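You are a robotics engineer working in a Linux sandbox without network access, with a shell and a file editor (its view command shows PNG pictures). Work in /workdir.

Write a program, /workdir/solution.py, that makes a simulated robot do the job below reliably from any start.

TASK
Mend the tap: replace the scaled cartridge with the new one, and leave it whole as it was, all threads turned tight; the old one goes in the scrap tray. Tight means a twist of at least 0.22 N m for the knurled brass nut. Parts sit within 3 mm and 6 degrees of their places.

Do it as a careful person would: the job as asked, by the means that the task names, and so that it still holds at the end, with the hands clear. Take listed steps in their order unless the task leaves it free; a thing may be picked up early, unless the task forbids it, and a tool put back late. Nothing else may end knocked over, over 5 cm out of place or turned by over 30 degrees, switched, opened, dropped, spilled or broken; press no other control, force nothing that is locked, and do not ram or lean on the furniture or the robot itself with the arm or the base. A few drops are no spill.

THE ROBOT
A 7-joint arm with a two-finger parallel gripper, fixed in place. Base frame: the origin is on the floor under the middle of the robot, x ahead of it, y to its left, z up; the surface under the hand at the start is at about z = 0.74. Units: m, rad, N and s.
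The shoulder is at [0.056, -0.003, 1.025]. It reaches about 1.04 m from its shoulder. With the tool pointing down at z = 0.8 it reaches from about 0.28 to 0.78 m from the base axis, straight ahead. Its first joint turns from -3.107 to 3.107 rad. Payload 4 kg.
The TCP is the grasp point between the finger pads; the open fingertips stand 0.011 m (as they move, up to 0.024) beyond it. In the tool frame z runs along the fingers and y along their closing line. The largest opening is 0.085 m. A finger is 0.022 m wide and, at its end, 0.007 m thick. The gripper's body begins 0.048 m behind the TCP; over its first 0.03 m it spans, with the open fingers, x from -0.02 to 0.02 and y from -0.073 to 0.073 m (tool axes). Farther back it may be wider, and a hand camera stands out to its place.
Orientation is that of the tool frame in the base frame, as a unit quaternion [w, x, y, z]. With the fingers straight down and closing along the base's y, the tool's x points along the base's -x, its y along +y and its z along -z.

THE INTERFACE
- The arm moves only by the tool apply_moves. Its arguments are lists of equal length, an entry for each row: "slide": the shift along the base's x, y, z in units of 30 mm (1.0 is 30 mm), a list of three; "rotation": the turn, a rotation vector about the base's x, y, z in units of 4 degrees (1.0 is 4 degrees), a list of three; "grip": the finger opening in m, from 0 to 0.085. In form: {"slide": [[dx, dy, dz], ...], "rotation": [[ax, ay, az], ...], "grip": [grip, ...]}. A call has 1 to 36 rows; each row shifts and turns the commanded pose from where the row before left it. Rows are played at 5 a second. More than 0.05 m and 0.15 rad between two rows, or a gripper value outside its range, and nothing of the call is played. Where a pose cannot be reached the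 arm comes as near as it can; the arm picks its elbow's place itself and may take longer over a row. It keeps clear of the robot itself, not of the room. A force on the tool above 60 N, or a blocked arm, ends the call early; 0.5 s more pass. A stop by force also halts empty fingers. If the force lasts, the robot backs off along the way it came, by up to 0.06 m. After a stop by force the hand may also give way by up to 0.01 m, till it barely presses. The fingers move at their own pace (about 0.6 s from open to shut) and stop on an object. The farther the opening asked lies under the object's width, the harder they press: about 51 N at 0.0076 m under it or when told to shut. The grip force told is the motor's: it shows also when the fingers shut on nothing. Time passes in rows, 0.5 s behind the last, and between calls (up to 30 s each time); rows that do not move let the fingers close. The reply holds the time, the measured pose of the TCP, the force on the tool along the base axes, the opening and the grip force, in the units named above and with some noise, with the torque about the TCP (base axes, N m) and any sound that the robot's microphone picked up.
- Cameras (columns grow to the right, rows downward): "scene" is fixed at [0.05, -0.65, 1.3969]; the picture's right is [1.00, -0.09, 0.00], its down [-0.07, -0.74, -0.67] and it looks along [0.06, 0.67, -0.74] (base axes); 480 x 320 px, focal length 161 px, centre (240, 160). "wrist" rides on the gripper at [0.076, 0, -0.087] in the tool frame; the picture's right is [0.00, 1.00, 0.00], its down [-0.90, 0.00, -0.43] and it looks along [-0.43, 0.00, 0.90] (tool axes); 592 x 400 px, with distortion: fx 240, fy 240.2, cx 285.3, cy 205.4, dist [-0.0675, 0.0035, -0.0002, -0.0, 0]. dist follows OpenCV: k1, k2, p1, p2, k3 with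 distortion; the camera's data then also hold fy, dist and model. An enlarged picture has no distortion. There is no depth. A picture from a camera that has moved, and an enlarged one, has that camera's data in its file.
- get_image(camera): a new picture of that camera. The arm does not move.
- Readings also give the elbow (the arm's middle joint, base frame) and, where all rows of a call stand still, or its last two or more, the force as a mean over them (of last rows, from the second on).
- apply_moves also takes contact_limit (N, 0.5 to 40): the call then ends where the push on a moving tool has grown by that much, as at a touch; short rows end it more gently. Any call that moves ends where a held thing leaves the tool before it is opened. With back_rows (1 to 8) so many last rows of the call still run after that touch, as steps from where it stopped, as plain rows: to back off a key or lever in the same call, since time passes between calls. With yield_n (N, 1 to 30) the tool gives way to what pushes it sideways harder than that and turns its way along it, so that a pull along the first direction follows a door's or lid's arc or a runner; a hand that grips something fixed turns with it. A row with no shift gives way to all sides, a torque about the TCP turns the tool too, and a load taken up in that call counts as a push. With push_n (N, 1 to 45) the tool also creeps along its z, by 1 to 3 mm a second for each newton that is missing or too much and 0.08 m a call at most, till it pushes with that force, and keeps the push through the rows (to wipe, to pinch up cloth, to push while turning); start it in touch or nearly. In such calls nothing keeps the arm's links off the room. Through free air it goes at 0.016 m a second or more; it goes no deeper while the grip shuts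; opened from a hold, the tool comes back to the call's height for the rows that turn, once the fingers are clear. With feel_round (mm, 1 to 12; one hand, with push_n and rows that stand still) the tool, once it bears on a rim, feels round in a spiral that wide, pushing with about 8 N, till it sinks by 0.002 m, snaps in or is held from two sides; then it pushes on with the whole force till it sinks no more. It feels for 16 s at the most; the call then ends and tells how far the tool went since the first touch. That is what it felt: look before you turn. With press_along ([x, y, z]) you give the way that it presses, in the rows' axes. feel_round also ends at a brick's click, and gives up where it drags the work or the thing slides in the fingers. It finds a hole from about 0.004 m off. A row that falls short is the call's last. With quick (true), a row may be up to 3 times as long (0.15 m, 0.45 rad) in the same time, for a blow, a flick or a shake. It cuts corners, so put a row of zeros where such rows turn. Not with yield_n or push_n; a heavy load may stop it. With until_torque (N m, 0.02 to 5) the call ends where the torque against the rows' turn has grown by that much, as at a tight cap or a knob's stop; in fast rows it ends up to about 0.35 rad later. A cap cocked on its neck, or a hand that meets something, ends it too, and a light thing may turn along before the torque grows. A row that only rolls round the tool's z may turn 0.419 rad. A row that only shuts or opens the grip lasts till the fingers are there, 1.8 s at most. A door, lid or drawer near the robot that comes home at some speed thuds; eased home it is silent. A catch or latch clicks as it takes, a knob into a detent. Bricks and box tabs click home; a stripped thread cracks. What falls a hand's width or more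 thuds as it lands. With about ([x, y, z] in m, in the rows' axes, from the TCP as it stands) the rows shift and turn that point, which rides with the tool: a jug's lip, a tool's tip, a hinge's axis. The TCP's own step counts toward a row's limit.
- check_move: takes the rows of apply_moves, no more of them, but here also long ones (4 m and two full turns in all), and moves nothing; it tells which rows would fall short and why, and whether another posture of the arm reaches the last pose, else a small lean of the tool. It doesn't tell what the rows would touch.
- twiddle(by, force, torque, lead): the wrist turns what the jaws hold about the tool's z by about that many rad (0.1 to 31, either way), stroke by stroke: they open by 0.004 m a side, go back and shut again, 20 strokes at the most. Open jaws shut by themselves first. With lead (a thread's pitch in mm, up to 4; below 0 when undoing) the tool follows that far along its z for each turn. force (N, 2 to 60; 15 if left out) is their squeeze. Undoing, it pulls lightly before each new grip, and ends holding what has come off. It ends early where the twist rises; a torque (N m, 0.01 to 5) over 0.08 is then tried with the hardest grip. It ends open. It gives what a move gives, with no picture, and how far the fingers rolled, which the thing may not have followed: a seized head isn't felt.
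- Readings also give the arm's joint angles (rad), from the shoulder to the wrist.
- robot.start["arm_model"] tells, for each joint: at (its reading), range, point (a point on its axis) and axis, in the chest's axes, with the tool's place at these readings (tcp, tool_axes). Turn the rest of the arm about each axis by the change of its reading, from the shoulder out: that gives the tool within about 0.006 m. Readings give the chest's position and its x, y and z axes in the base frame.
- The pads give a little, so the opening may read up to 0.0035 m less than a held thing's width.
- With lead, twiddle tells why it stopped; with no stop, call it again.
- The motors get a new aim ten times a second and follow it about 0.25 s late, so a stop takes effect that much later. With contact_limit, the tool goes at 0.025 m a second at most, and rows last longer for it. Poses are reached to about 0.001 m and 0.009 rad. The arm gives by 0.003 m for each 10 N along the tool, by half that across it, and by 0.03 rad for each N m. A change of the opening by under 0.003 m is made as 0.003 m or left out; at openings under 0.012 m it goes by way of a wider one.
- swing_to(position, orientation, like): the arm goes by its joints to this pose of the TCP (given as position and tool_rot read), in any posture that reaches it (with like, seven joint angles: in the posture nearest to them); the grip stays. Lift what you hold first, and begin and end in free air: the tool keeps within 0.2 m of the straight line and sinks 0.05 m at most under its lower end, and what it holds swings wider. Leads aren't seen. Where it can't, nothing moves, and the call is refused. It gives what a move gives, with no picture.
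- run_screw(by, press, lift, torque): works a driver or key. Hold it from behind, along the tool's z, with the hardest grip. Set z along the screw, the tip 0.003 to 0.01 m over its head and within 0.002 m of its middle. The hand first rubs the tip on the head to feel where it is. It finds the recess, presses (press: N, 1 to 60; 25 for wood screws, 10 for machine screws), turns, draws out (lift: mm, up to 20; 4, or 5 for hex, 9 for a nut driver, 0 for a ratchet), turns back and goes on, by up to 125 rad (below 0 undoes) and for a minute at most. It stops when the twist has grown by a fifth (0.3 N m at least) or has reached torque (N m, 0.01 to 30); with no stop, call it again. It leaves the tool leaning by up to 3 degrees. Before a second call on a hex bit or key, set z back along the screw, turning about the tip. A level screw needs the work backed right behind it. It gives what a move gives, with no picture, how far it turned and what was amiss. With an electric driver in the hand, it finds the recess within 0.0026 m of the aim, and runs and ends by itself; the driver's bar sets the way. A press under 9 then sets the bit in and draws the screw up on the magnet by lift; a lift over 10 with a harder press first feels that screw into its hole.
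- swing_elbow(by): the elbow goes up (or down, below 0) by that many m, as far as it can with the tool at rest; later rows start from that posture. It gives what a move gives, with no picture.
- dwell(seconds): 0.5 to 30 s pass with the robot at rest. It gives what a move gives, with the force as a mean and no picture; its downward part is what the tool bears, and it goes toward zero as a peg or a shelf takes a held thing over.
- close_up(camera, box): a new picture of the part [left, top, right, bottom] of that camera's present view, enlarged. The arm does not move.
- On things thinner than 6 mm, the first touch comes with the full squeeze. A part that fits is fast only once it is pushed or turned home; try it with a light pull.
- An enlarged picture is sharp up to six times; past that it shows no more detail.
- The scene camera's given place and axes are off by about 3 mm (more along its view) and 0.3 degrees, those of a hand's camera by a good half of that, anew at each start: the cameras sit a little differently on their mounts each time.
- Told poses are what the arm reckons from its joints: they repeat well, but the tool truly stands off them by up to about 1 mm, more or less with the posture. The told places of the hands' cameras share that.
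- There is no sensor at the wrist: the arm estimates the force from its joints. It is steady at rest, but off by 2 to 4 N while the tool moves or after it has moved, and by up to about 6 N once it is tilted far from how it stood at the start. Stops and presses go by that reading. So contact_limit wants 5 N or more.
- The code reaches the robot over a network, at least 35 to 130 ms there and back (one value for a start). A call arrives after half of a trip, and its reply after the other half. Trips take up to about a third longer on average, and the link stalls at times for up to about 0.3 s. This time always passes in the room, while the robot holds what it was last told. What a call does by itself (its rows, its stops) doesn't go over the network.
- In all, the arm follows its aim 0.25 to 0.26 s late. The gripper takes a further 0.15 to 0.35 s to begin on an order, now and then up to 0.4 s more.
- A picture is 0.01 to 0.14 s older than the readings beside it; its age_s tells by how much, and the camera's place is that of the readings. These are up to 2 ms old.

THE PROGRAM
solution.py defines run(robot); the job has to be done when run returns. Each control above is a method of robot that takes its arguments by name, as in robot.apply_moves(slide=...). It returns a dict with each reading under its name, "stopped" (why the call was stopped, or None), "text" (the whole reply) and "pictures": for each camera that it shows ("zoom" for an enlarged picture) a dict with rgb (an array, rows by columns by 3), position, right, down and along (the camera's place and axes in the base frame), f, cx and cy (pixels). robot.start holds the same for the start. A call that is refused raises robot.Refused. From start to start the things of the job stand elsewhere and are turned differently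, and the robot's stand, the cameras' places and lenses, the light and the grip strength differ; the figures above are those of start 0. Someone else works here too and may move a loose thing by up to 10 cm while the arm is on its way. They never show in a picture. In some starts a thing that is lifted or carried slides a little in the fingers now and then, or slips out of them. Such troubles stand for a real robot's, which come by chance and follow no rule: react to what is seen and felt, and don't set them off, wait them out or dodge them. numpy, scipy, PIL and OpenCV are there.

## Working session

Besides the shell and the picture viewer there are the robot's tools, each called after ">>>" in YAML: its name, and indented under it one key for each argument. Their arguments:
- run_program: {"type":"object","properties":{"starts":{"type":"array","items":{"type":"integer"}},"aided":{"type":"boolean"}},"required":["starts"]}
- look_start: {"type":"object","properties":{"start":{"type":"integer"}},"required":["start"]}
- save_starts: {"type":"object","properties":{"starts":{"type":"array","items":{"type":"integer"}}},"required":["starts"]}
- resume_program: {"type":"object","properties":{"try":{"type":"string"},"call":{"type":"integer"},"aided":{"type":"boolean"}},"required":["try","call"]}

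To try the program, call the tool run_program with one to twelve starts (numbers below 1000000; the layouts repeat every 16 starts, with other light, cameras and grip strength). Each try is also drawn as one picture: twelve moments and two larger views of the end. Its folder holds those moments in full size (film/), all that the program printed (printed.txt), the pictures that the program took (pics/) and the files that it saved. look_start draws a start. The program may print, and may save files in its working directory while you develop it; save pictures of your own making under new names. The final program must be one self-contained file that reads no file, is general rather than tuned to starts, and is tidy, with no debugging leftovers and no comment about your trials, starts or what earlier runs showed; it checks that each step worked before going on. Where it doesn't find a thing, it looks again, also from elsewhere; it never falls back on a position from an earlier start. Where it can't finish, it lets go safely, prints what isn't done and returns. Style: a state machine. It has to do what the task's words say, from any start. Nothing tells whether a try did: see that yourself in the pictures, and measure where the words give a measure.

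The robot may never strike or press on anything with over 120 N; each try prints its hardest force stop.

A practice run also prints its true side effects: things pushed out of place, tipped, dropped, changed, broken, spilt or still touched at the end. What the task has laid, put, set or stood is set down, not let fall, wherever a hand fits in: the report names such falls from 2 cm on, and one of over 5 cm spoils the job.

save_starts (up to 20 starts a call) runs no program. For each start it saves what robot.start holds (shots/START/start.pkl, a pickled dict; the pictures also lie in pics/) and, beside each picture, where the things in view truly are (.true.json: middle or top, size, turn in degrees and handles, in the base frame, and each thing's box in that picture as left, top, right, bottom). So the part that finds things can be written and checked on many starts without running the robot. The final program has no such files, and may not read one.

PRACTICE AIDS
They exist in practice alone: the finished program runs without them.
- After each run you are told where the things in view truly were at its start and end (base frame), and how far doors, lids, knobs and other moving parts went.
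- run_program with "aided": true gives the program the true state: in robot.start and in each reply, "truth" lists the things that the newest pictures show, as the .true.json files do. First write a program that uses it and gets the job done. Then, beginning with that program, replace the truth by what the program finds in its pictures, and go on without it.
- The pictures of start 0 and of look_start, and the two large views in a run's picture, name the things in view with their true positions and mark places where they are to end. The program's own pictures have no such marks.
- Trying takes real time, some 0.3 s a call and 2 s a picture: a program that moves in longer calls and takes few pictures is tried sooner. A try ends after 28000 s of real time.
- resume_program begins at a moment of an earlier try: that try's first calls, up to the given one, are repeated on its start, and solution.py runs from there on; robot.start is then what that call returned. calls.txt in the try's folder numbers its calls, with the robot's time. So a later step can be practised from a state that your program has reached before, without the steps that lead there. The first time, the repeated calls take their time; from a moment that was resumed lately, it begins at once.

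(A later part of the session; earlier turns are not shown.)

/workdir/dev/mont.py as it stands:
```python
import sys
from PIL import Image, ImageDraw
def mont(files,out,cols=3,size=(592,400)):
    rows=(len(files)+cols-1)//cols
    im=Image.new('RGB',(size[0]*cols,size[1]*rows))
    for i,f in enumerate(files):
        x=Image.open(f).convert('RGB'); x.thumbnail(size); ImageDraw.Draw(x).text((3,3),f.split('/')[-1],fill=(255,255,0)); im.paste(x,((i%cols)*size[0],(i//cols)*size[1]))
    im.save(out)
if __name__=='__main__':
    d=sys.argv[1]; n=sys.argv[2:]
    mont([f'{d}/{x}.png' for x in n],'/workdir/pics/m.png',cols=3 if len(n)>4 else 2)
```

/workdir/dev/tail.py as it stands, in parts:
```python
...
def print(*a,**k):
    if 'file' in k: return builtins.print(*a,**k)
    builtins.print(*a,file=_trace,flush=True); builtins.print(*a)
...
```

```bash
cd /workdir && cat src/f_grips.py && sed -n 1,330p src/g_job.py
```

```text
# ---------------------------------------------------------------------------- grips

PLAY = 0.02             # how much wider than a fallen part the fingers open
RELEASE = 0.01          # and how much wider to let it go
RETREAT = 0.1           # how far the hand then draws back
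PAD_MIDDLE = 0.009      # from the fingertip


def pad_middle(gap):
    return UP * (fingertip(gap) - PAD_MIDDLE)


def hand_spheres(*gaps):
    """The hand at these openings as spheres in the tool frame: their centres and their radii."""
    half = [(0.078, 0.008, -0.094, 0.019)]
    for gap in np.minimum(gaps, WIDE_OPEN):
        y, tip = gap / 2, fingertip(gap)
        half += [(x, y + out, tip, 0) for x in (-0.011, 0, 0.011) for out in (0, 0.007)]
        half += [(x, y + 0.005, tip - 0.016, 0.005) for x in (-0.006, 0.006)]
        half += [(0, y + 0.012, tip - 0.032, 0.012), (0, y + 0.014, tip - 0.052, 0.016),
                 (0, 0.044 + 0.08 * gap, -0.075, 0.022)]
    spheres = np.array(half + [(x, -y, z, r) for x, y, z, r in half] + [(0, 0, -0.097, 0.052)]
                       + [(0, 0, z, 0.048) for z in (-0.15, -0.2, -0.25, -0.3, -0.34)])
    return spheres[:, :3], spheres[:, 3]


def carry_each(poses, points):
    return points @ poses[:, :3, :3].transpose(0, 2, 1) + poses[:, None, :3, 3]


def plain_grip(part, pose, yaw, lean=0.0):
    """The hand's pose that holds an upright part in the usual way."""
    tips = (pose[:3, 3] + UP * (part.hold * MM + 0.011 * abs(math.sin(lean)))
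            - heading(yaw) * 0.0095 * math.sin(lean))
    return hand_at(tips, yaw, lean) @ frame(-UP * fingertip(part.width * MM))


def grips_along(half, width):
    """The hand's poses round a pinch, and how much of its line of touch each has on the pads."""
    hands, covers = [], []
    for swing, offset in itertools.product(np.arange(0, 360, 5) * DEG,
                                           np.linspace(-1, 1, 15) * (half + PAD_MIDDLE)):
        line = np.linspace(-half, half, 20) - offset
        across, depth = line * math.sin(swing), PAD_MIDDLE + line * math.cos(swing)
        cover = 2 * half * np.mean((np.abs(across) < 0.0105) & (depth > 0.001) & (depth < 0.035))
        if cover > 0.004:
            hands.append(hand_at(UP * offset, 0, swing) @ frame(-pad_middle(width)))
            covers.append(cover)
    return np.array(hands), np.array(covers)


def nearest_upright(part, hands, width):
    """How near to upright each hand pose (in the part's frame) can bring the part on the bench.
    Gives which way is up in the part's frame as it touches, and the angle by which the hand can
    then roll it on between the pads. A part that would fall over again is laid on its side."""
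    centres, radii = hand_spheres(width, width + RELEASE)
    tilts = np.arange(0, 181, 3) * DEG
    back = -hands[:, :3, 2] * [1, 1, 0] + [1e-9, 0, 0]
    back /= np.linalg.norm(back, axis=1, keepdims=True)
    ups = np.cos(tilts)[:, None] * UP + np.sin(tilts)[:, None] * back[:, None]
    pads = (ups * carry_each(hands, pad_middle(width)[None])).sum(axis=-1)
    hang = pads - (ups @ carry_each(hands, centres).transpose(0, 2, 1) - radii).min(axis=-1)
    height = pads - (ups @ part.skin.T).min(axis=-1)
    steps, steady = np.arange(len(tilts)), np.searchsorted(tilts, part.steady)
    leverage = np.gradient(height, tilts, axis=1)
    rolls = np.logical_and.accumulate((leverage > 0.028) | (steps <= steady), axis=1)
    ends = np.where(rolls, np.minimum(steps, steady), steps)
    floor = np.take_along_axis(height, ends, axis=1) - hang
    each, best = np.arange(len(hands)), np.minimum(floor, 3 * MM).argmax(axis=1)
    best[tilts[ends[each, best]] > part.tipping] = np.abs(tilts - part.flank * DEG).argmin()
    return ups[each, best], (tilts - tilts[ends])[each, best]


def fallen_grips(part, bench):
    """Grips on a part that lies anyhow, as (hand pose, width). First come those that have room,
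    hold it well, and can set it down nearest to upright."""
    options = []
    for pinch, half, width in part.pinches():
        hands, covers = grips_along(half, width)
        hands = pinch @ hands
        centres, radii = hand_spheres(width, width + PLAY)
        placed = carry_each(part.pose @ hands, centres)
        floor = (placed[..., 2] - radii).min(axis=1) - BENCH
        keep = (floor > 1.5 * MM) & ((part.pose @ hands)[:, 2, 2] < -0.15)
        hands, covers, placed, floor = hands[keep], covers[keep], placed[keep], floor[keep]
        body = radii > 0.013
        own = np.array([(cdist(each, part.skin).min(axis=1) - radii[body]).min()
                        for each in carry_each(hands, centres[body])])
        room = bench.room(placed, radii, part)
        ups, rolls = nearest_upright(part, hands, width)
        tilts = np.arccos(ups[:, 2])
        downward = [-(part.pose @ hands)[:, 2, 2], -(ups * hands[:, :3, 2]).sum(axis=1)]
        leans = np.arccos(np.clip(downward, -1, 1))
        merits = (2.5 * np.minimum(covers / 0.012, 1) + width / 0.03
                  + np.minimum(room / 0.008, 1.5) + np.minimum(floor / 0.01, 0.5)
                  + np.minimum(bench.room_from_clutter(placed, radii) / 0.03, 0)
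                  - 3 * (tilts - rolls > part.steady + 4 * DEG) - tilts / (35 * DEG)
                  - 0.3 * (leans ** 2).sum(axis=0))
        options += [(merit, part.pose @ hand, width)
                    for merit, hand, free in zip(merits, hands, (room > MM) & (own > MM)) if free]
    return [option[1:] for option in sorted(options, key=lambda option: -option[0])]


# ---------------------------------------------------------------------------- the job

PULL_LEAN = 42 * DEG    # keeps the wrist near the shoulder, which then has strength to spare
TIGHT = 0.65            # N m on the nut, with a margin over what the task asks
SURE = 0.42             # share of an outline that has to lie on edges
LIKELY = 0.3            # the share that will do where nothing else has edges
HIGH = BENCH + 0.25     # the TCP's height at which it clears the tap whatever hangs on either
PATIENCE = 12           # setbacks for each part


def level(hand, z):
    return frame(at_height(hand[:3, 3], z), hand[:3, :3])


def backed(hand, distance):
    return hand @ frame(-UP * distance)


class Job:
    """The state machine. A state does one thing, checks it, and returns the state that follows."""

    def __init__(self, robot):
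        self.arm = Arm(robot)
        self.eyes = Eyes(robot, self.arm)
        parts = tap_parts()
        self.lever, self.dome, self.ring, self.nut, self.old, self.new = parts
        self.bench = Bench(parts, self.arm)
        covers = [self.lever, self.dome, self.ring, self.nut]
        self.steps = ([(part, "bench") for part in covers] + [(self.old, "tray"), (self.new, "tap")]
                      + [(part, "tap") for part in reversed(covers)])
        self.part, self.goal = self.steps[0]
        self.setbacks = dict.fromkeys(parts, 0)
        self.second_go = False  # the part has been driven home once in vain
        self.failed_grips = []
        self.reference = []     # views of the bench as it was at first

    def run(self):
        state = self.survey
        while state is not None and self.setbacks[self.part] < PATIENCE:
            try:
                state = state()
            except (Trouble, self.arm.robot.Refused) as trouble:
                print(f"{self.part.name}, {state.__name__}: {trouble}")
                self.setbacks[self.part] += 1
                state = self.recover
        if self.steps:
            self.give_up()

    # ------------------------------------------------------------------ getting about

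    def cruise_height(self):
        """The TCP's height at which the fingers and what they hold pass over the tap."""
        if self.part.place in ("lost", "fallen"):
            return HIGH
        hang = 0.026
        if self.arm.held is not None:
            hang = max(hang, self.arm.position[2] - self.foot()[2])
        return self.bench.tap_top() + 0.012 + hang

    def aloft(self, hand):
        return level(hand, self.cruise_height())

    def rise(self, height=0.0):
        height = max(height, self.cruise_height())
        if self.arm.position[2] < height - 3 * MM:
            self.arm.move(self.arm.drawn_in(level(self.arm.aim, height)), step=0.01)

    def travel(self, hand):
        self.rise()
        self.arm.move(self.aloft(hand))

    def ahead(self, radius, lean=0.0, swing=0.0):
        """A pose of the hand at this radius, on its present bearing or swung off it."""
        yaw = self.arm.inward(self.arm.position) + swing
        return hand_at(self.arm.shoulder - heading(yaw) * radius, yaw, lean)

    def hover(self, point, aside=0.0):
        """Brings the camera over a point; for a far one the hand stays back, and leans."""
        yaw, radius = self.arm.inward(point), self.arm.radius(point)
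        back = radius - np.clip(radius - self.eyes.offset, 0.3, 0.65)
        self.travel(hand_at(point + heading(yaw) * back + heading(yaw + math.pi / 2) * aside,
                            yaw, np.clip(3 * (radius - 0.73), 0, 45 * DEG)))

    def set_elbow(self, out):
        """Changes the arm's posture over the bench, with an empty hand that hardly leans."""
        if not self.arm.elbow_is(out):
            self.travel(self.ahead(0.6, 12 * DEG))
            self.arm.swing_elbow(out)

    def regroup(self):
        """Takes the empty hand up high, and the arm into its plain posture."""
        self.rise(HIGH)
        self.arm.square_up(level(self.ahead(0.5), HIGH + 0.02))

    # ------------------------------------------------------------------ finding things

    def lookouts(self):
        """Views of the bench: from here, from the fixed camera, then from high up all round."""
        yield self.eyes.wide()
        yield self.eyes.scene()
        for hand in [self.ahead(0.55, 25 * DEG, swing * DEG) for swing in (0, 30, -30, 60, -60)]:
            self.rise(HIGH)
            self.arm.move(level(hand, HIGH + 0.06))
            yield self.eyes.wide()

    def look_round(self):
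        """Views to all sides from high over the tap, always from the same poses."""
        axis, views = at_height(self.bench.tap[:3, 3], HIGH), []
        self.rise(HIGH)
        for swing in (110, 0, -110):
            self.arm.move(self.arm.drawn_in(hand_at(axis, self.arm.inward(axis) + swing * DEG)))
            views.append(self.eyes.wide())
        return views

    def mask_known(self, views, but=None):
        for view in views:
            view.posts = self.bench.posts(but) + [0, 0, 0.008, 0.006]
        return views

    def find_tray(self, views=()):
        for view in itertools.chain(views, self.lookouts()):
            for middle, sides, yaw in self.eyes.blobs(view, "red", TRAY_RIM, 0.07, 0.19, 0.03):
                if np.abs(sides - TRAY_SIZE).max() < 0.025:
                    self.bench.tray = upright(at_height(middle, BENCH + TRAY_FLOOR), yaw)
                    return
        raise Trouble("the scrap tray is not to be seen")

    def sight(self, part):
        """Whether the part stands upright on the bench about where it is thought to."""
        near = upright(at_height(part.pose[:3, 3], BENCH))
        self.hover(near[:3, 3])
        view = self.eyes.close(near[:3, 3] + UP * part.height / 2, max(0.06, part.length + 0.015))
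        pose, share = find_standing(view, part, near, 25)
        if share > SURE:
            part.place, part.pose = "bench", pose
        return share > SURE

    def study(self, part, place):
        """The part's pose if it lies near this place, whichever way round."""
        for _ in range(2):
            views = []
            for aside in (-0.08, 0.0, 0.08):
                self.hover(place, aside)
                views.append(self.eyes.close(place, 0.08 + 0.55 * part.length))
                views[-1].posts = self.bench.posts(part)
            seat = self.bench.seat(part)
            hints = [seat, shifted(seat, UP * part.entry * MM)] * (flat(place - seat[:3, 3]) < 0.05)
            pose, share = find_fallen(views, part, place, hints, self.bench.bears)
            place, before = carry(pose, UP * part.height / 2), place
            if not self.bench.is_open(place):
                return None
            if share > 0.6 or np.linalg.norm(place - before) < 0.025:
                break
        return pose if share > (LIKELY if self.bench.is_alone(part, pose) else SURE) else None

    def suspects(self, part):
        """Places where a loose part may be, the likeliest first."""
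        axis, low = self.bench.tap[:3, 3], BENCH + 0.025
        on_tap = at_height(axis, self.bench.tap_top() - 0.015)
        if part.pose is not None:
            last = part.pose[:3, 3]
            yield on_tap if flat(last - axis) < 0.02 else at_height(last, low)
        if part.place == "lost":
            changes = find_changes(self.reference, self.mask_known(self.look_round(), part), axis)
            yield from (at_height(place, low) for place in changes[:4])
            yield from (on_tap, at_height(axis, BENCH + 0.075))
        known = self.bench.posts(part)[:, :2]
        sizes = min(part.radius, part.height), part.radius + part.length + part.height + 0.02
        for view in self.lookouts():
            blobs = self.eyes.blobs(view, part.colour, min(part.height / 2, 0.025), *sizes)
            places = [at_height(middle, low) for middle, _, _ in blobs
                      if cdist([middle[:2]], known).min() > 0.025]
            yield from sorted(places, key=lambda place: flat(place - axis))[:3]

    def find_loose(self, part):
        """Looks for a part that is not in the hand, and notes how it lies if it is found."""
        if part.pose is not None:
            if part.place == "bench" and self.sight(part):
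                return True
            part.place = "lost"
        studied = []
        for place in self.suspects(part):
            if (not self.bench.is_open(place)
                    or any(np.linalg.norm(place - other) < 0.03 for other in studied)):
                continue
            studied.append(place)
            pose = self.study(part, place)
            if pose is not None:
                part.place, part.pose = "tap" if self.bench.seats(part, pose) else "fallen", pose
                if tilt_of(pose) < 15 * DEG and abs(pose[2, 3] - BENCH) < 0.011:
                    self.sight(part)
                return True
        return False

    # ------------------------------------------------------------------ holding a part

    def open_for(self, part):
        self.arm.fingers(part.width * MM + 0.026)

    def close_on(self, part):
        """Takes the part in the usual way; the pads bring it square between them."""
        if not self.arm.grasp(part.pose, part.width * MM):
            part.place = "lost"
            raise Trouble("the fingers have not got it")
        hand = hand_at(self.arm.position, *hand_angles(self.arm.pose)[:2])
        self.arm.held = np.linalg.inv(hand) @ part.pose
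        self.arm.held[1, 3] = 0

    def let_go(self, place):
        part = self.part
        part.place, part.pose, self.arm.held = place, self.arm.pose @ self.arm.held, None
        self.open_for(part)

    def check_hold(self):
        """Makes sure that the part is held, and from an upright hand sees whether it has slid."""
        part, arm = self.part, self.arm
        if not arm.holds:
            raise Trouble("it is no longer in the fingers")
        if part.place == "fallen" or lean_of(arm.pose) > 15 * DEG:
            return
        view = self.eyes.close(carry(arm.pose @ arm.held, UP * min(part.height / 2, 0.03)), 0.04)
        for slack in ((4, 6), (12, 30)):
            pose, share = find_held(view, part, view.tool @ arm.held, slack)
            if share > SURE:
                arm.held = np.linalg.inv(view.tool) @ pose
                return

    def foot(self):
        return carry(self.arm.pose, self.arm.held[:3, 3])

    def hand_for(self, pose):
        """The hand's pose that has the held part at this pose."""
        return pose @ np.linalg.inv(self.arm.held)

    def facing(self, point, rest=np.eye(4)):
        """The turn of the held part at a point with which the camera faces the robot."""
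        return self.arm.inward(point) - hand_angles(self.hand_for(rest))[0]

    def present(self, pose, height):
        """Holds the part at some height over a pose."""
        self.arm.move(shifted(self.hand_for(pose), UP * height), step=0.015)

    def free_pose(self, rest=np.eye(4), retreat=0.0):
        """A pose for the held part at a free spot, where it is easy to take again. rest is how it
        is to rest there, and retreat how far the hand will draw back."""
        part, arm, bench = self.part, self.arm, self.bench
        centres, radii = hand_spheres(WIDE_OPEN)
        plain = part.place == "hand"
        for most, spot in itertools.product((0, 30, 180) if plain else (180,), bench.spots()):
            usual = self.facing(spot, rest)
            if plain and part.lines:
                usual = arm.inward(spot) + math.pi * part.keyed
            for swing in sorted(range(-most, most + 1, 15), key=abs):
                standing = upright(spot, usual + swing * DEG)
                hand = self.hand_for(standing @ rest)
                back = backed(hand, retreat)
                path = [self.aloft(hand), hand, back, self.aloft(back)]
                if not all(map(arm.reaches, path)):
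                    continue
                again = plain_grip(part, standing, arm.inward(spot))
                spheres = carry_each(np.array([hand, back, again]), centres)
                posts = part.posts(standing)
                if (bench.room(spheres, radii, part).min() > 0.025
                        and bench.room_from_clutter(spheres, radii).min() > 0
                        and bench.room(posts[:, [0, 1, 3]] * [1, 1, 0], posts[:, 2], part) > 0.025
                        and arm.gets_through(path)):
                    bench.used.append(spot)
                    return standing @ rest
        raise Trouble("there is no room for it")

    def bring_over(self, pose):
        self.travel(self.hand_for(pose))
        self.present(pose, 0.035)
        self.check_hold()
        self.present(pose, 0.02)

    def set_down(self, pose):
        """Lowers the held part onto a surface, by touch."""
        self.bring_over(pose)
        if not self.arm.touch_down(0.035) or abs(self.foot()[2] - pose[2, 3]) > 0.012:
            raise Trouble("it has not come down where it should")
        self.arm.unload()

    # ------------------------------------------------------------------ states: looking

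    def survey(self):
        """Finds the tap by its wooden block."""
        self.arm.square_up(hand_at(self.arm.position, self.arm.inward(self.arm.position)))
        for view in self.lookouts():
            for middle, _, _ in self.eyes.blobs(view, "wood", BLOCK_TOP * MM, 0.06, 0.2, 0.05):
                self.hover(middle)
                for near, _, yaw in self.eyes.blobs(self.eyes.wide(), "wood", BLOCK_TOP * MM,
                                                    0.06, 0.2, 0.05):
                    if flat(near - middle) < 0.06:
                        pose, share = find_block(self.eyes.close(near, 0.12), near, yaw)
                        if share > SURE:
                            self.bench.tap = upright(at_height(pose[:3, 3], BENCH), yaw_of(pose))
                            return self.measure_tap
        raise Trouble("the tap is not to be seen")

    def measure_tap(self):
        """Looks at the tap from all sides, for its axis, its front and the camera's mount."""
        axis, views = self.bench.tap[:3, 3], []
        for swing in (-110, 0, 110):
            self.travel(hand_at(axis, self.arm.inward(axis) + swing * DEG))
            views.append(self.eyes.close(axis + UP * 0.02, 0.1))
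        self.hover(axis)
        views.append(self.eyes.close(axis + UP * 0.02, 0.13))
        pose, share = self.eyes.calibrate(views, self.bench.tap)
        if share < 0.6:
            raise Trouble("the tap's block does not look as it should")
        handle = find_yaw(views[-1], self.lever, shifted(pose, UP * self.lever.seat * MM))
        flip = math.pi * (abs(wrap(yaw_of(handle) - yaw_of(pose))) > math.pi / 2)
        self.bench.tap = upright(at_height(pose[:3, 3], BENCH), yaw_of(pose) + flip)
        return self.map_bench

    def map_bench(self):
        """Finds the free room round the tap, the scrap tray and the new cartridge."""
        self.eyes.first.remount(self.eyes.mount)
        views = [self.eyes.wide()] + self.look_round()
        self.bench.chart(views + [self.eyes.first])
        self.find_tray(views)
        self.hover(self.bench.tap[:3, 3])
        if not self.find_loose(self.new):
            raise Trouble("the new cartridge is not to be seen")
        self.reference = self.mask_known(views[1:])
        return self.next_step
```

```bash
cd /workdir && sed -n 330,700p src/g_job.py; cat dev/tail.py dev/sub.py dev/res.py dev/r1.py dev/inj.py
```

```text
    def locate(self):
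        """Looks where and how a loose part lies now."""
        part = self.part
        self.rise()
        self.set_elbow(out=False)
        self.open_for(part)
        if not self.find_loose(part):
            self.setbacks[part] += 3
            if self.goal != "tap":
                part.place = "tap"
            raise Trouble("it is not to be seen")
        if part.place == "tap":
            return self.next_step
        if (self.goal == "tray" and self.setbacks[part] > PATIENCE / 2
                and self.bench.in_tray(carry(part.pose, UP * part.height / 2))):
            part.place = "tray"
            return self.step_done
        if part.place == "fallen" or self.choose_yaw(part) is None:
            return self.take_fallen
        return self.step_done if self.goal == "bench" else self.pick

    # ------------------------------------------------------------------ states: sequence

    def next_step(self):
        if not self.steps:
            return self.withdraw
        self.part, self.goal = self.steps[0]
        if self.part.place != "tap":
            return self.locate
        if self.goal != "tap":
            return self.grip_fitted
        return self.screw_on if self.part is self.nut else self.press_home

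    def put_away(self):
        """The state that takes the held part off the hand, other than by fitting it."""
        if self.part.place == "fallen":
            return self.stand_up
        return self.scrap if self.goal == "tray" else self.park

    def step_done(self):
        self.rise()
        self.steps.pop(0)
        self.second_go = False
        return self.next_step

    def withdraw(self):
        self.rise()
        self.arm.fingers(WIDE_OPEN)
        self.arm.move(level(self.ahead(0.42), HIGH + 0.05))

    # ------------------------------------------------------------------ states: taking apart

    def grip_fitted(self):
        part = self.part
        part.pose = self.bench.seat(part)
        yaw = yaw_of(self.bench.tap) if part.lines else self.arm.inward(part.pose[:3, 3])
        hand = plain_grip(part, part.pose, yaw, PULL_LEAN * part.tight)
        self.set_elbow(out=part.tight)
        self.open_for(part)
        self.travel(hand)
        self.arm.move(hand, step=0.008, contact_limit=12)
        if part is self.nut:
            return self.centre_on_nut
        self.close_on(part)
        return self.pull_off

    def centre_on_nut(self):
        """Takes the tap's axis from the nut, seen from where the camera will see the held parts."""
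        nut, arm = self.nut, self.arm
        view = self.eyes.close(nut.pose[:3, 3] + UP * nut.height / 2, 0.04)
        pose, share = refine([view], nut, nut.pose, [1.5, 1.5, 1, 0.01, 0.01, 0.01],
                             windows=(2, 1.2, 0.8, 0.5, 0.4, 0.3))
        if share > SURE:
            self.bench.tap[:2, 3] = nut.pose[:2, 3] = pose[:2, 3]
            arm.move(frame(at_height(pose[:3, 3], arm.aim[2, 3]), arm.aim[:3, :3]))
        return self.unscrew

    def pull_off(self):
        """Pulls straight up, harder and harder, till the part follows."""
        arm, start = self.arm, self.arm.position
        while arm.position[2] - start[2] < (self.part.entry + 5) * MM:
            if arm.aim[2, 3] - arm.position[2] > 0.03 or not arm.shift(UP * 0.004, rest=1):
                raise Trouble("it does not come off")
        return self.lift_off

    def unscrew(self):
        """Undoes the nut; whenever the turning stops, a light pull tells whether it is free."""
        nut, arm, turned = self.nut, self.arm, 0.0
        for _ in range(8):
            gently = {"torque": 0.4} if turned > math.pi else {}
            text = arm.call("twiddle", by=-2 * math.pi, force=30, lead=-THREAD_PITCH, **gently)
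            turned -= arm.reading["fingers rolled"]
            if "stopped" in text or turned > 7 * math.pi:
                nut.pose = shifted(self.bench.seat(nut), UP * nut.entry * MM)
                self.close_on(nut)
                start = arm.position
                arm.shift(UP * 0.005, rest=2)
                if arm.position[2] - start[2] > 3.5 * MM:
                    return self.lift_off
                arm.unload()
        raise Trouble("it does not come off")

    def lift_off(self):
        self.part.place = "hand"
        self.rise()
        self.check_hold()
        return self.put_away()

    def park(self):
        """Stands the held part on the bench."""
        self.set_down(self.free_pose())
        self.let_go("bench")
        part = self.part
        part.pose = upright(at_height(part.pose[:3, 3], BENCH), yaw_of(part.pose))
        return self.step_done if self.goal == "bench" else self.locate

    def scrap(self):
        """Stands the old cartridge in the tray, and sees that the tray is still round it."""
        def in_tray():
            middle = self.bench.tray[:3, 3]
            return upright(middle, self.facing(middle))

        hand = self.hand_for(in_tray())
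        self.travel(shifted(hand, heading(hand_angles(hand)[0]) * 0.06))
        self.find_tray()
        self.set_down(in_tray())
        self.let_go("tray")
        self.rise()
        self.set_elbow(out=False)
        self.hover(self.bench.tray[:3, 3])
        self.find_tray()
        if not self.bench.in_tray(self.part.pose[:3, 3]):
            self.part.place = "bench"
            raise Trouble("it has missed the tray")
        return self.step_done

    # ------------------------------------------------------------------ states: putting together

    def choose_yaw(self, part):
        """The yaw for the usual grip on a part that stands on the bench, if any has room."""
        if part.lines:
            usual, step = yaw_of(part.pose) + math.pi * part.keyed, 90 if part.keyed else 180
        else:
            usual, step = self.arm.inward(part.pose[:3, 3]), 15
        centres, radii = hand_spheres(part.width * MM, part.width * MM + 0.026)
        options = []
        for yaw in usual + np.arange(0, 360, step) * DEG:
            hand = plain_grip(part, part.pose, yaw)
            room = self.bench.room(carry(hand, centres), radii, part)
            if room > 3 * MM and all(self.arm.reaches(level(hand, z)) for z in (
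                    hand[2, 3], self.cruise_height() + part.hold * MM / 2)):
                options.append((min(room / 0.004, 3) - 0.1 * abs(wrap(yaw - usual)), yaw))
        return max(options)[1] if options else None

    def pick(self):
        """Takes a part that stands on the bench, with a last look just over it."""
        part, arm = self.part, self.arm
        yaw = self.choose_yaw(part)
        hand = plain_grip(part, part.pose, yaw)
        self.travel(hand)
        arm.move(shifted(hand, UP * (part.height - part.hold * MM + 0.012)), step=0.015)
        view = self.eyes.close(part.pose[:3, 3] + UP * part.height / 2, 0.045)
        spin = 2 * bool(part.lines) + 0.01
        pose, share = refine([view], part, part.pose, [2, 2, 0.3, 0.01, 0.01, spin],
                             windows=(2, 1.2, 0.8, 0.5, 0.4))
        if share < SURE or not looks_right([view], part, pose):
            raise Trouble("it is no longer where it was")
        part.pose = pose
        arm.move(plain_grip(part, pose, yaw), step=0.004, contact_limit=8)
        self.close_on(part)
        part.place = "hand"
        arm.shift(UP * 0.02, step=0.005)
        self.check_hold()
        return self.fit if self.goal == "tap" else self.put_away()

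    def fit(self):
        """Lowers the held part into or over the tap, feeling for the way if it catches."""
        part, arm = self.part, self.arm
        seat = self.bench.seat(part)
        if not part.lines:
            seat = upright(seat[:3, 3], self.facing(seat[:3, 3]))
        hand = self.hand_for(seat)
        if lean_of(hand) > 12 * DEG or abs(arm.twist(hand)) > 125 * DEG:
            self.setbacks[part] += 1
            return self.park
        clear = self.bench.tap_top() + 0.005 - seat[2, 3]
        self.travel(hand)
        self.check_hold()
        self.present(seat, clear)
        arm.trim(self.hand_for(seat))
        arm.sounds = ""
        arm.touch_down(clear + 0.008)
        for feels in itertools.count():
            if self.foot()[2] - seat[2, 3] < (part.entry + 2.5) * MM:
                break
            if feels == 2:
                raise Trouble("it does not go on")
            self.feel_round()
        if part.keyed:
            self.push(30, until=lambda: self.foot()[2] < seat[2, 3] + 0.5 * MM)
        arm.unload()
        self.let_go("tap")
        return self.next_step

    def feel_round(self):
        self.arm.call("apply_moves", slide=[[0, 0, 0]] * 3, rotation=[[0, 0, 0]] * 3,
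                      grip=[self.arm.opening] * 3, push_n=10, feel_round=3, press_along=[0, 0, -1])

    def push(self, most, until):
        """Presses down harder and harder, up to a force or till something has happened."""
        arm = self.arm
        while not until() and arm.force[2] < most and arm.position[2] - arm.aim[2, 3] < 0.045:
            if not arm.shift(-UP * 0.003, step=0.0015, rest=1):
                break

    def come_over(self, hand):
        """Brings the open hand to a pose on the tap's axis: directly if it is there already."""
        if flat(self.arm.position - hand[:3, 3]) > 0.01:
            self.travel(hand)
        self.arm.move(level(self.arm.aim, hand[2, 3]), step=0.008, contact_limit=12)
        self.arm.move(hand, step=0.003)

    def screw_on(self):
        nut, arm = self.nut, self.arm
        entry = shifted(self.bench.seat(nut), UP * nut.entry * MM)
        self.come_over(plain_grip(nut, entry, arm.inward(entry[:3, 3])))
        for _ in range(7):
            text = arm.call("twiddle", by=2 * math.pi, force=30, lead=THREAD_PITCH, torque=TIGHT)
            arm.opening = arm.gap
            if "rose to the torque" in text and abs(arm.reading["fingers rolled"]) < 0.3:
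                return self.press_home
        raise Trouble("it does not get tight")

    def press_home(self):
        """Bears on the part's top with the fingertips: to make it click, and to feel its height."""
        part, arm = self.part, self.arm
        clicks = part in (self.dome, self.lever)
        top = self.bench.seat(part)[:3, 3] + UP * (part.height + fingertip(part.crown * MM))
        over = hand_at(top + UP * 0.012, arm.inward(top))
        self.come_over(over)
        arm.fingers(part.crown * MM)
        arm.touch_down(0.018)
        if part.tight:
            self.push(52 if clicks else 25, until=lambda: clicks and "snap" in arm.sounds)
            arm.unload()
        proud = arm.position[2] - top[2]
        arm.move(over, step=0.004)
        if abs(proud) > 2.5 * MM or clicks and "snap" not in arm.sounds:
            raise Trouble(f"it is not home ({proud / MM:.1f} mm)")
        return self.step_done

    # ------------------------------------------------------------------ states: when it goes wrong

    def recover(self):
        """Gets the hand clear, and goes on from where the part now is."""
        part, arm = self.part, self.arm
        arm.unload()
        if not self.reference:
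            self.rise(HIGH)
            return self.survey
        if arm.holds and part.place != "tap":
            self.rise()
            return self.put_away()
        if arm.held is not None and not arm.holds:
            part.place, part.pose = "lost", arm.pose @ arm.held
        arm.held = None
        arm.fingers(max(arm.opening, part.width * MM + 0.026))
        self.regroup()
        if part.place == "tap" and self.goal == "tap":
            if self.second_go:
                self.steps.insert(0, (part, "bench"))
            self.second_go = not self.second_go
        return self.next_step

    def take_fallen(self):
        """Takes a part that has fallen over, or stands where the usual grip cannot get at it."""
        part, arm = self.part, self.arm
        part.place = "fallen"
        self.setbacks[part] += 1
        for hand, width in fallen_grips(part, self.bench):
            before = backed(hand, 0.04)
            path = [self.aloft(before), before, hand, self.aloft(hand)]
            if (all(np.abs(hand - other).max() > 0.3 for other in self.failed_grips)
                    and all(map(arm.reaches, path)) and arm.gets_through(path)):
                break
        else:
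            self.failed_grips.clear()
            raise Trouble("the hand cannot get at it")
        self.failed_grips.append(hand)
        arm.fingers(width + PLAY)
        self.travel(before)
        arm.move(shifted(before, UP * 0.05), step=0.015)
        arm.move(before, step=0.005, contact_limit=10)
        arm.move(hand, step=0.004, contact_limit=10)
        if not arm.grasp(part.pose, width):
            raise Trouble("the fingers have not got it")
        self.failed_grips.clear()
        self.rise()
        return self.stand_up

    def stand_up(self):
        """Sets the part down so nearly upright that it tips onto its foot, or else on its side."""
        part, arm = self.part, self.arm
        (up,), (roll,) = nearest_upright(part, np.linalg.inv(arm.held)[None], arm.width)
        hinge = np.cross(heading(math.atan2(up[1], up[0])), UP)
        rest = frame(-UP * (part.skin @ up).min(), turn(hinge * math.acos(up[2])))
        pose = self.free_pose(rest, RETREAT)
        if roll > 0:
            hand, skin = self.hand_for(pose), carry(pose, part.skin)
            spoke = carry(hand, pad_middle(arm.width)) - skin[skin[:, 2].argmin()]
            end = hand[:3, 3] + turn(pose[:3, :3] @ hinge * -roll) @ spoke - spoke
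            self.bring_over(pose)
            arm.touch_down(arm.position[2] - end[2])
            arm.press_to(end, most=25)
        else:
            self.set_down(pose)
        part.place, part.pose, arm.held = "lost", arm.pose @ arm.held, None
        arm.fingers(arm.width + RELEASE)
        arm.move(backed(arm.aim, RETREAT), step=0.006)
        self.regroup()
        return self.locate

    def give_up(self):
        """Sets down what the hand holds, gets clear, and tells what is left undone."""
        print("Not done:", ", ".join(f"{part.name} to the {goal}" for part, goal in self.steps))
        with contextlib.suppress(Trouble, self.arm.robot.Refused):
            self.arm.unload()
            if self.arm.holds and self.part.place != "tap":
                self.put_away()()
        with contextlib.suppress(Trouble, self.arm.robot.Refused):
            if self.arm.holds and self.part.place != "tap":
                self.arm.touch_down(0.3)
            self.arm.held = None
            self.arm.fingers(WIDE_OPEN)
            self.regroup()


def run(robot):
    Job(robot).run()


# ======================= development logging (not part of the final program)
import pickle, traceback, builtins, time as _time
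_trace=open('trace.txt','w')
def print(*a,**k):
    if 'file' in k: return builtins.print(*a,**k)
    builtins.print(*a,file=_trace,flush=True); builtins.print(*a)
def note(*a): builtins.print(*a,file=_trace,flush=True)
_STD=('time_s','position','tool_rot','ft_force','moment','finger_gap','grasp_force','joint angles','elbow','chest position','chest axes','mean force','stops so far',"joints allow a turn about the tool's z of")
_NAMES={'lever':'lever','dome':'dome','limit ring':'ring','nut':'nut','old cartridge':'scaled','new cartridge':'new'}
class _Spy:
    def __init__(s,r): s._r=r; s.start=r.start; s.Refused=r.Refused; s.n=0; s.truth=None; s.t=0; s.log=open('log.txt','w')
    def __getattr__(s,k):
        f=getattr(s._r,k)
        def g(**kw):
            s.n+=1; r=f(**kw)
            if r.get('truth'): s.truth=r['truth']
            if 'position' in r:
                s.t=r['time_s']; extra=[l for l in r['text'].split('\n') if l.split(':')[0] not in _STD]
                o={a:b for a,b in kw.items() if a not in('slide','rotation','grip')}
                d=np.sum(kw['slide'],0)*30 if 'slide' in kw else np.zeros(3)
                print(s.n,k,o or '','d %.1f %.1f %.1f'%tuple(d),'p %.1f %.1f %.1f'%tuple(np.array(r['position'])*1e3),'F',*r['ft_force'],'M',*r['moment'],'g %.1f %.0fN'%(r['finger_gap']*1e3,r['grasp_force']),'j3 %.2f'%r['joint angles'][2],*extra,file=s.log,flush=True)
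                for l in extra:
                    if 'heard' in l or 'left the tool' in l or 'out of reach' in l or (k=='twiddle' and 'stopped' in l) or 'feel_round' in kw or 'above 60' in l: note('     #%d'%s.n,l[:150],'Fz',r['ft_force'][2])
            return r
        return g
def _ps(p): return '(%.1f %.1f %.1f) y%.1f t%.1f'%(*(p[:3,3]*1e3),yaw_of(p)/DEG,tilt_of(p)/DEG)
_count=[0]
def _truth(part):
    for t in _spy.truth or []:
        if _NAMES.get(part.name,'?') in t['name'] and 'centre' in t: return 'T(%.0f %.0f %.0f) y%.0f t%s'%(t['centre'][0]*1e3,t['centre'][1]*1e3,t['foot_top_z'][0]*1e3,t['yaw']+(90 if part.keyed else -90),t['tilt'])
    return ''
def _save(kind,view,part,near,pose,share,extra=None):
    _count[0]+=1; name='v%02d_%s_%s'%(_count[0],kind,part.name.split()[0])
    im=np.ascontiguousarray(view.picture['rgb'][:,:,::-1])
    pickle.dump(dict(picture={k:v for k,v in view.picture.items() if k!='rgb'},png=cv2.imencode('.png',im)[1],tool=view.tool,gap=view.gap,mount=_job.eyes.mount,part=part.name,near=near,pose=pose,share=share,extra=extra,truth=_spy.truth),open(name+'.pkl','wb'))
    return name
_fs,_fh=find_standing,find_held
def find_standing(view,part,near,spread):
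    pose,share=_fs(view,part,near,spread); n=_save('stand',view,part,near,pose,share,spread)
    note('   ',n,_ps(pose),'%.2f'%share,_truth(part)); return pose,share
def find_held(view,part,near,slack):
    pose,share=_fh(view,part,near,slack); n=_save('held',view,part,near,pose,share,slack)
    d=view.tool[:3,:3].T@(pose[:3,3]-near[:3,3])*1e3
    note('   ',n,_ps(pose),'d %.1f %.1f %.1f'%tuple(d),'%.2f'%share,_truth(part)); return pose,share
_ff=find_fallen
def find_fallen(views,part,near,hints,possible):
    pose,share=_ff(views,part,near,hints,possible)
    for v in views: n=_save('fallen',v,part,near,pose,share,dict(hints=hints,posts=v.posts,tap=_job.bench.tap,tray=_job.bench.tray))
    (print if share>0.4 else note)('   ',n,'near',np.round(near*1e3),_ps(pose),'%.2f'%share,_truth(part)); return pose,share
_gr=Arm.grasp
def _grasp(self,pose,width):
    r=_gr(self,pose,width)
    if _job.part.place=='fallen':
        a=hand_angles(self.pose); loc=np.linalg.inv(pose)@self.pose
        print('    grasp',r,'w %.1f gap %.1f twist %.0f lean %.0f roll %.0f'%(width*1e3,self.gap*1e3,wrap(a[0]-self.inward(self.position))/DEG,a[1]/DEG,a[2]/DEG),'pinch',np.round(carry(loc,UP*(fingertip(width)-PAD_MIDDLE))*1e3))
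        _save('grasp',_job.eyes.wide(),_job.part,pose,pose,0)
    return r
Arm.grasp=_grasp
_sd=Job.bring_over
def _setd(self,pose):
    a=hand_angles(self.hand_for(pose))
    (print if self.part.place=='fallen' else note)('    set down #%d'%_spy.n,_ps(pose),'r %.2f twist %.0f lean %.0f roll %.0f'%(self.arm.radius(pose[:3,3]),wrap(a[0]-self.arm.inward(pose[:3,3]))/DEG,a[1]/DEG,a[2]/DEG))
    _sd(self,pose)
Job.bring_over=_setd
_fi=Arm.fingers
def _fing(self,o):
    if _job.part.place=='lost' and abs(o-self.width-RELEASE)<1e-6:
        _spy.truth=None; _save('down',_job.eyes.wide(),_job.part,_job.part.pose,_job.part.pose,0); print('    release',_truth(_job.part))
    _fi(self,o)
Arm.fingers=_fing
_pr=Job.feel_round
def _fr(self): _pr(self); print('feel',self.part.name,self.arm.reading.get('the tool went since the first touch'))
Job.feel_round=_fr
def _wrap(name):
    f=getattr(Job,name)
    def g(self,*a,**k):
        note('%s %s #%d %.0fs'%(name,self.part.name if self.steps else '',_spy.n,_spy.t)); r=f(self,*a,**k)
        if name=='measure_tap': note('    tap',_ps(self.bench.tap),'mount',np.round(self.eyes.mount[:3]*1e3,1),np.round(self.eyes.mount[3:]/DEG,2))
        if name=='map_bench':
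            note('    tray',_ps(self.bench.tray)); b=self.bench; cv2.imwrite('map.png',np.hstack([b.bare*255,np.clip(b.clear*2000,0,255)]).astype(np.uint8))
        if name=='unscrew': note('    tap',_ps(self.bench.tap))
        return r
    g.__name__=name; setattr(Job,name,g)
for _n in ('survey','measure_tap','unscrew','grip_fitted','park','scrap','pick','fit','screw_on','press_home','recover','withdraw','map_bench','locate','take_fallen','stand_up'): _wrap(_n)
def run(robot):
    global _spy,_job
    _spy=_Spy(robot); _job=Job(_spy)
    try:
        if '_setup' in globals(): _setup(_job)
        _job.run()
    except Exception: traceback.print_exc(file=__import__('sys').stdout)
    print('END %.0fs'%_spy.t,_spy.n,'calls; steps left',len(_job.steps))
def sub(path,a,b,n=1):
    path='/workdir/'+path; s=open(path).read(); assert s.count(a)>=1,(path,a); open(path,'w').write(s.replace(a,b,n))
# dev only: goes on from a moment of an earlier try, with the state that the program had then
def run(robot):
    global _spy,_job
    st=pickle.load(open('/workdir/shots/%d/start.pkl'%RES['start'],'rb'))
    _spy=_Spy(robot); now=robot.get_image(camera='wrist')
    _spy.start=dict(st); job=_job=Job(_spy)
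    job.arm.reading=robot.dwell(seconds=0.5); job.arm.aim=job.arm.pose; job.arm.opening=job.arm.gap
    job.eyes.mount=np.r_[np.array(RES['mount'][:3])*MM,np.array(RES['mount'][3:])*DEG]; job.eyes.first.remount(job.eyes.mount)
    job.bench.tap=upright(np.r_[np.array(RES['tap'][:2])*MM,BENCH],RES['tap'][2]*DEG)
    job.bench.tray=upright(np.r_[np.array(RES['tray'][:2])*MM,BENCH+TRAY_FLOOR],RES['tray'][2]*DEG)
    for n,(place,x,y,yaw) in RES['parts'].items():
        p=getattr(job,n); p.place=place; p.pose=upright([x*MM,y*MM,BENCH],yaw*DEG)
    job.steps=job.steps[RES['steps'][0]:RES['steps'][1]]; job.part,job.goal=job.steps[0]
    views=job.look_round(); job.bench.chart(views+[job.eyes.first]); job.reference=job.mask_known(views)
    job.survey=job.next_step
    try: job.run()
    except Exception: traceback.print_exc(file=__import__('sys').stdout)
    print('END %.0fs'%_spy.t,_spy.n,'calls; steps left',len(_job.steps))
RES=dict(start=8,mount=[0.8,0.2,-3,-0.05,-0.03,-0.07],tap=[452.0,-522.5,135.1],tray=[263,-651.9,45],parts=dict(new=('bench',590.7,-340.4,72.3),lever=('bench',476.3,-370.4,138.3),dome=('bench',268.3,-498.4,0),ring=('bench',284.3,-386.4,0),nut=('bench',543,-263.4,0),old=('lost',265,-651,0)),steps=(4,5))
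# dev only: opens the fingers in the middle of some carries
import random
SALT=2; COUNT=3; CHOICE=[('dome','bench'),('lever','bench'),('old cartridge','tray'),('dome','tap'),('nut','bench')]
_plan={}
def _setup(job):
    random.seed(int(abs(job.arm.position[0])*1e5)+int(job.eyes.first.rgb.sum())%1000+SALT)
    events=CHOICE or [(p.name,g) for p,g in job.steps]
    for e in random.sample(events,min(COUNT,len(events))): _plan[e]=random.randint(4,26)
    print('PLAN',_plan)
_play=Arm.play
def _play2(self,poses,**o):
    key=(_job.part.name,_job.goal)
    if key in _plan and self.held is not None and _job.part.place=='hand' and not o and np.abs(poses[-1]-self.aim).max()>1e-4:
        n=_plan[key]; low=poses[-1][2,3]<self.aim[2,3]-0.02
        if low: n=min(n,len(poses)//3)
        if n<len(poses):
            del _plan[key]; path=[self.aim]+poses[:n+3]; rows=self.rows(path)
            rows['grip']=[self.opening if k<n else min(self.width+0.012,WIDE_OPEN) for k in range(len(path)-1)]
            self.take(self.robot.apply_moves(**rows)); self.aim=path[-1]; self.shift(np.zeros(3),rest=1)
            print('INJECT',key,np.round(path[min(n+2,len(path)-1)][:3,3]*1e3))
            raise Trouble('injected slip')
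        _plan[key]-=len(poses)
    return _play(self,poses,**o)
Arm.play=_play2
```

```bash
cd /workdir && ls runs | tail -12 && grep -h "_held_" runs/0{3[4-9],4[0-9]}*/trace.txt | awk '{split($1,a,"_"); n=a[3]; s=$11; c[n]++; v[n]=v[n]" "s} END{for(k in c) print k, c[k], v[k]}' | python3 -c "
import sys,numpy as np
for l in sys.stdin:
    w=l.split(); v=np.sort([float(x) for x in w[2:]]); print(w[0],len(v),'low',v[:10],'median',np.median(v))
"; grep -n "held_new" runs/*_start100/trace.txt
```

```text
037_start3
038_start3
039_start8
040_start8
041_start100
041_start101
041_start102
041_start103
041_start96
041_start97
041_start98
041_start99
new 21 low [0.25 0.34 0.34 0.36 0.46 0.52 0.56 0.61 0.68 0.71] median 0.72
nut 34 low [0.3  0.4  0.62 0.65 0.65 0.68 0.69 0.69 0.7  0.7 ] median 0.71
limit 32 low [0.65 0.67 0.69 0.71 0.72 0.73 0.74 0.74 0.74 0.75] median 0.79
old 4 low [0.6  0.69 0.71 0.79] median 0.7
lever 16 low [0.49 0.5  0.52 0.63 0.65 0.67 0.71 0.72 0.72 0.72] median 0.72
dome 16 low [0.72 0.79 0.8  0.8  0.83 0.84 0.88 0.88 0.88 0.88] median 0.88
37:    v10_held_new (330.7 -213.7 759.3) y124.4 t0.6 d -0.6 -0.9 0.5 0.78 
39:    v11_held_new (382.8 -450.0 852.0) y-44.6 t0.2 d -0.6 0.4 -0.2 0.25 
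40:    v12_held_new (371.6 -461.1 862.8) y-45.4 t16.0 d 15.2 0.2 -10.9 0.46 
48:    v14_held_new (471.9 -195.9 759.4) y-26.3 t0.7 d -1.0 -1.0 0.5 0.56 
50:    v15_held_new (383.1 -453.5 851.7) y-44.8 t0.3 d 0.0 0.1 -0.1 0.74 
```

```bash
cd /workdir && cat dev/t16.py dev/t18.py dev/off.py dev/show.py; grep -H "_held_new\|_held_nut.* 0\.[0-4]. $\|_held_lever.* 0\.[0-5]. $" runs/041*/trace.txt
```

```text
exec(open('/workdir/dev/off.py').read())
from multiprocessing import Pool
def one(f):
    v,part,d=lv(f)
    if '_stand_' in f: pose,sh=find_standing(v,part,d['near'],d['extra'])
    else: pose,sh=find_held(v,part,d['near'],d['extra'])
    return f[5:-4],d['share'],sh,np.linalg.norm(pose[:3,3]-d['pose'][:3,3])*1e3
fs=sorted(glob.glob('runs/03[0-4]_*/v*_stand_*.pkl')+glob.glob('runs/03[0-4]_*/v*_held_*.pkl'))
with Pool(4) as p: R=p.map(one,fs)
print(len(R))
for kind in ('stand','held'):
  for n in ('lever','dome','limit','nut','old','new'):
    r=[x for x in R if kind+'_'+n in x[0]]
    if r: print(kind,n,len(r),'old',np.round(np.percentile([x[1] for x in r],[0,10,50]),2),'new',np.round(np.percentile([x[2] for x in r],[0,10,50]),2))
for x in R:
    if x[2]<0.45 or x[3]>0.3: print(x[0],'%.2f %.2f d %.1f'%x[1:])
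exec(open('/workdir/dev/off.py').read())
for run in sorted(glob.glob('runs/041_*')):
    fs=sorted(glob.glob(run+'/v*.pkl')); R=[]
    for f in fs:
        v,p,d=lv(f); r=np.linalg.inv(v.tool)@v.told; R.append(np.r_[r[:3,3]*1e3,Rotation.from_matrix(r[:3,:3]).as_euler('xyz',degrees=True)])
    R=np.array(R); m=np.median(R,0); e=R-m
    print(run,np.round(m,2),'sd',np.round(e.std(0),2))
    for f,x in zip(fs,e):
        if np.abs(x[:3]).max()>0.5 or np.abs(x[3:]).max()>0.2: print('   ',os.path.basename(f),np.round(x,2))
v,p,d=lv('runs/041_start100/v11_held_new.pkl'); print({k:x for k,x in d['picture'].items()})
st=pickle.load(open('shots/0/start.pkl','rb')); print({k:x for k,x in st['pictures']['wrist'].items() if k!='rgb'},st['position'],st['tool_rot'])
"""Offline helpers: load the program's source and saved pictures."""
import sys,pickle,json,glob,time,os
from dataclasses import replace
for n in sorted(glob.glob('/workdir/src/[a-y]_*.py')): exec(compile(open(n).read(),n,'exec'))
sys.path.insert(0,'/workdir/dev')
from mont import mont
def load(path,gap=0.085,mount=np.zeros(6)):
    d=pickle.load(open(path,'rb'))
    if len(d)==2:
        ref=load('/workdir/runs/014_start0/blk135.pkl'); v=View(d[0],None,gap,mount); v.tool=v.told@np.linalg.inv(ref.told)@ref.tool; return v
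    pic,rep,pos,rot=d
    w,x,y,z=rot
    return View(pic,frame(pos,Rotation.from_quat([x,y,z,w]).as_matrix()),gap,mount)
def draw(view,items,name):
    im=cv2.resize(view.picture['rgb'][:,:,::-1].copy(),None,fx=2,fy=2,interpolation=cv2.INTER_CUBIC)
    for part,pose in items:
        pts,_=view.outline(part,pose)
        for u,v in view.project(carry(pose,pts)): cv2.circle(im,(int(round((u+.5)*2*8-4)),int(round((v+.5)*2*8-4))),14,(0,255,0),-1,cv2.LINE_AA,3)
    cv2.imwrite(name,im); return name
def ps(pose): return '(%.1f %.1f %.1f) yaw %.1f tilt %.1f'%(*(pose[:3,3]*1e3),yaw_of(pose)/DEG,tilt_of(pose)/DEG)
def rect(v,pose,z,x0,x1,y0,y1,k,name,plane='z'):
    xs=np.arange(x0,x1,1/k); ys=np.arange(y1,y0,-1/k); X,Y=np.meshgrid(xs,ys)
    P=np.stack([X,Y,z+0*X],-1) if plane=='z' else (np.stack([z+0*X,X,Y],-1) if plane=='x' else np.stack([X,z+0*X,Y],-1))
    im=v.colours(carry(pose,P*MM)).astype(np.uint8)[:,:,::-1].copy()
    for x in range(int(np.ceil(x0/5)*5),int(x1),5): cv2.line(im,(int((x-x0)*k),0),(int((x-x0)*k),8),(0,255,0)); cv2.putText(im,str(x),(int((x-x0)*k)-6,20),0,.35,(0,255,0))
    for y in range(int(np.ceil(y0/5)*5),int(y1),5): cv2.line(im,(0,int((y1-y)*k)),(8,int((y1-y)*k)),(0,255,0)); cv2.putText(im,str(y),(10,int((y1-y)*k)+4),0,.35,(0,255,0))
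    cv2.imwrite(name,im); return name
PARTS={p.name:p for p in tap_parts()}
def lv(path):
    d=pickle.load(open(path,'rb')); pic=dict(d['picture'],rgb=cv2.imdecode(d['png'],1)[:,:,::-1])
    return View(pic,d['tool'],d['gap'],d['mount']),PARTS[d['part']],d
exec(open('/workdir/dev/off.py').read())
out=[]
for a in sys.argv[1:]:
    run,_,nums=a.partition(':')
    for n in nums.split(','):
        for f in sorted(glob.glob(f'/workdir/runs/{run}*/v{n}*.pkl')):
            v,part,d=lv(f); out.append(draw(v,[(part,d['pose'])],'/workdir/pics/%s_%s.png'%(f.split('/')[-2],f.split('/')[-1][:-4])))
mont(out,'/workdir/pics/m.png',cols=3 if len(out)<10 else 4,size=(592,400) if len(out)<10 else (460,311))
runs/041_start100/trace.txt:    v10_held_new (330.7 -213.7 759.3) y124.4 t0.6 d -0.6 -0.9 0.5 0.78 
runs/041_start100/trace.txt:    v11_held_new (382.8 -450.0 852.0) y-44.6 t0.2 d -0.6 0.4 -0.2 0.25 
runs/041_start100/trace.txt:    v12_held_new (371.6 -461.1 862.8) y-45.4 t16.0 d 15.2 0.2 -10.9 0.46 
runs/041_start100/trace.txt:    v14_held_new (471.9 -195.9 759.4) y-26.3 t0.7 d -1.0 -1.0 0.5 0.56 
runs/041_start100/trace.txt:    v15_held_new (383.1 -453.5 851.7) y-44.8 t0.3 d 0.0 0.1 -0.1 0.74 
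runs/041_start100/trace.txt:    v26_held_lever (517.8 -314.7 759.5) y145.7 t1.9 d -1.1 -0.7 0.7 0.52 
runs/041_start101/trace.txt:    v08_held_nut (380.3 -281.2 770.9) y-37.4 t2.3 d -2.4 -1.0 3.6 0.40 
runs/041_start101/trace.txt:    v09_held_nut (385.7 -287.3 780.2) y-37.4 t2.2 d 5.7 -0.0 -5.6 0.30 
runs/041_start101/trace.txt:    v11_held_new (644.4 -319.4 761.0) y13.1 t0.6 d -0.4 -0.6 -0.2 0.88 
runs/041_start101/trace.txt:    v12_held_new (454.7 -450.8 851.1) y-45.0 t0.1 d -0.5 -0.7 -0.1 0.72 
runs/041_start101/trace.txt:    v36_held_lever (541.9 -284.7 759.9) y149.9 t0.1 d 0.0 -0.4 -0.2 0.49 
runs/041_start101/trace.txt:    v37_held_lever (453.9 -451.0 902.4) y135.2 t2.1 d 0.8 -0.3 -1.4 0.50 
runs/041_start102/trace.txt:    v10_held_new (530.1 -98.6 760.4) y35.5 t0.5 d -0.3 -0.2 -0.4 0.88 
runs/041_start102/trace.txt:    v11_held_new (452.2 -382.1 850.8) y-45.6 t0.2 d 0.9 -0.0 1.1 0.76 
runs/041_start103/trace.txt:    v10_held_new (297.2 -326.6 760.6) y-89.1 t0.2 d 0.2 -0.0 -0.0 0.68 
runs/041_start103/trace.txt:    v11_held_new (417.8 -417.4 851.7) y-45.2 t0.1 d 0.3 0.1 -0.1 0.71 
runs/041_start96/trace.txt:    v14_held_new (324.0 -442.9 760.8) y149.4 t0.6 d 0.0 -0.9 0.4 0.84 
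runs/041_start96/trace.txt:    v15_held_new (451.6 -451.8 850.8) y-45.1 t0.3 d -0.1 0.8 -0.1 0.36 
runs/041_start96/trace.txt:    v16_held_new (449.4 -449.5 840.6) y-45.7 t0.7 d -3.4 0.7 10.0 0.52 
runs/041_start97/trace.txt:    v16_held_new (467.0 -333.5 761.1) y-175.1 t0.5 d -0.2 -0.9 -0.1 0.82 
runs/041_start97/trace.txt:    v17_held_new (555.6 -486.7 849.7) y-45.8 t0.6 d -1.4 0.9 2.3 0.61 
runs/041_start98/trace.txt:    v19_held_new (379.0 -372.4 761.3) y166.1 t0.6 d -0.3 0.7 -0.3 0.88 
runs/041_start98/trace.txt:    v20_held_new (455.8 -523.3 851.7) y-44.5 t0.2 d 0.3 -0.5 0.1 0.34 
runs/041_start98/trace.txt:    v21_held_new (455.8 -523.3 851.7) y-44.5 t0.2 d 0.3 -0.5 0.1 0.34 
runs/041_start99/trace.txt:    v10_held_new (549.9 -391.3 760.6) y6.9 t0.8 d -0.7 -0.3 -0.2 0.84 
runs/041_start99/trace.txt:    v11_held_new (380.8 -450.5 851.7) y-45.3 t0.2 d -0.5 0.4 -0.2 0.72 
```

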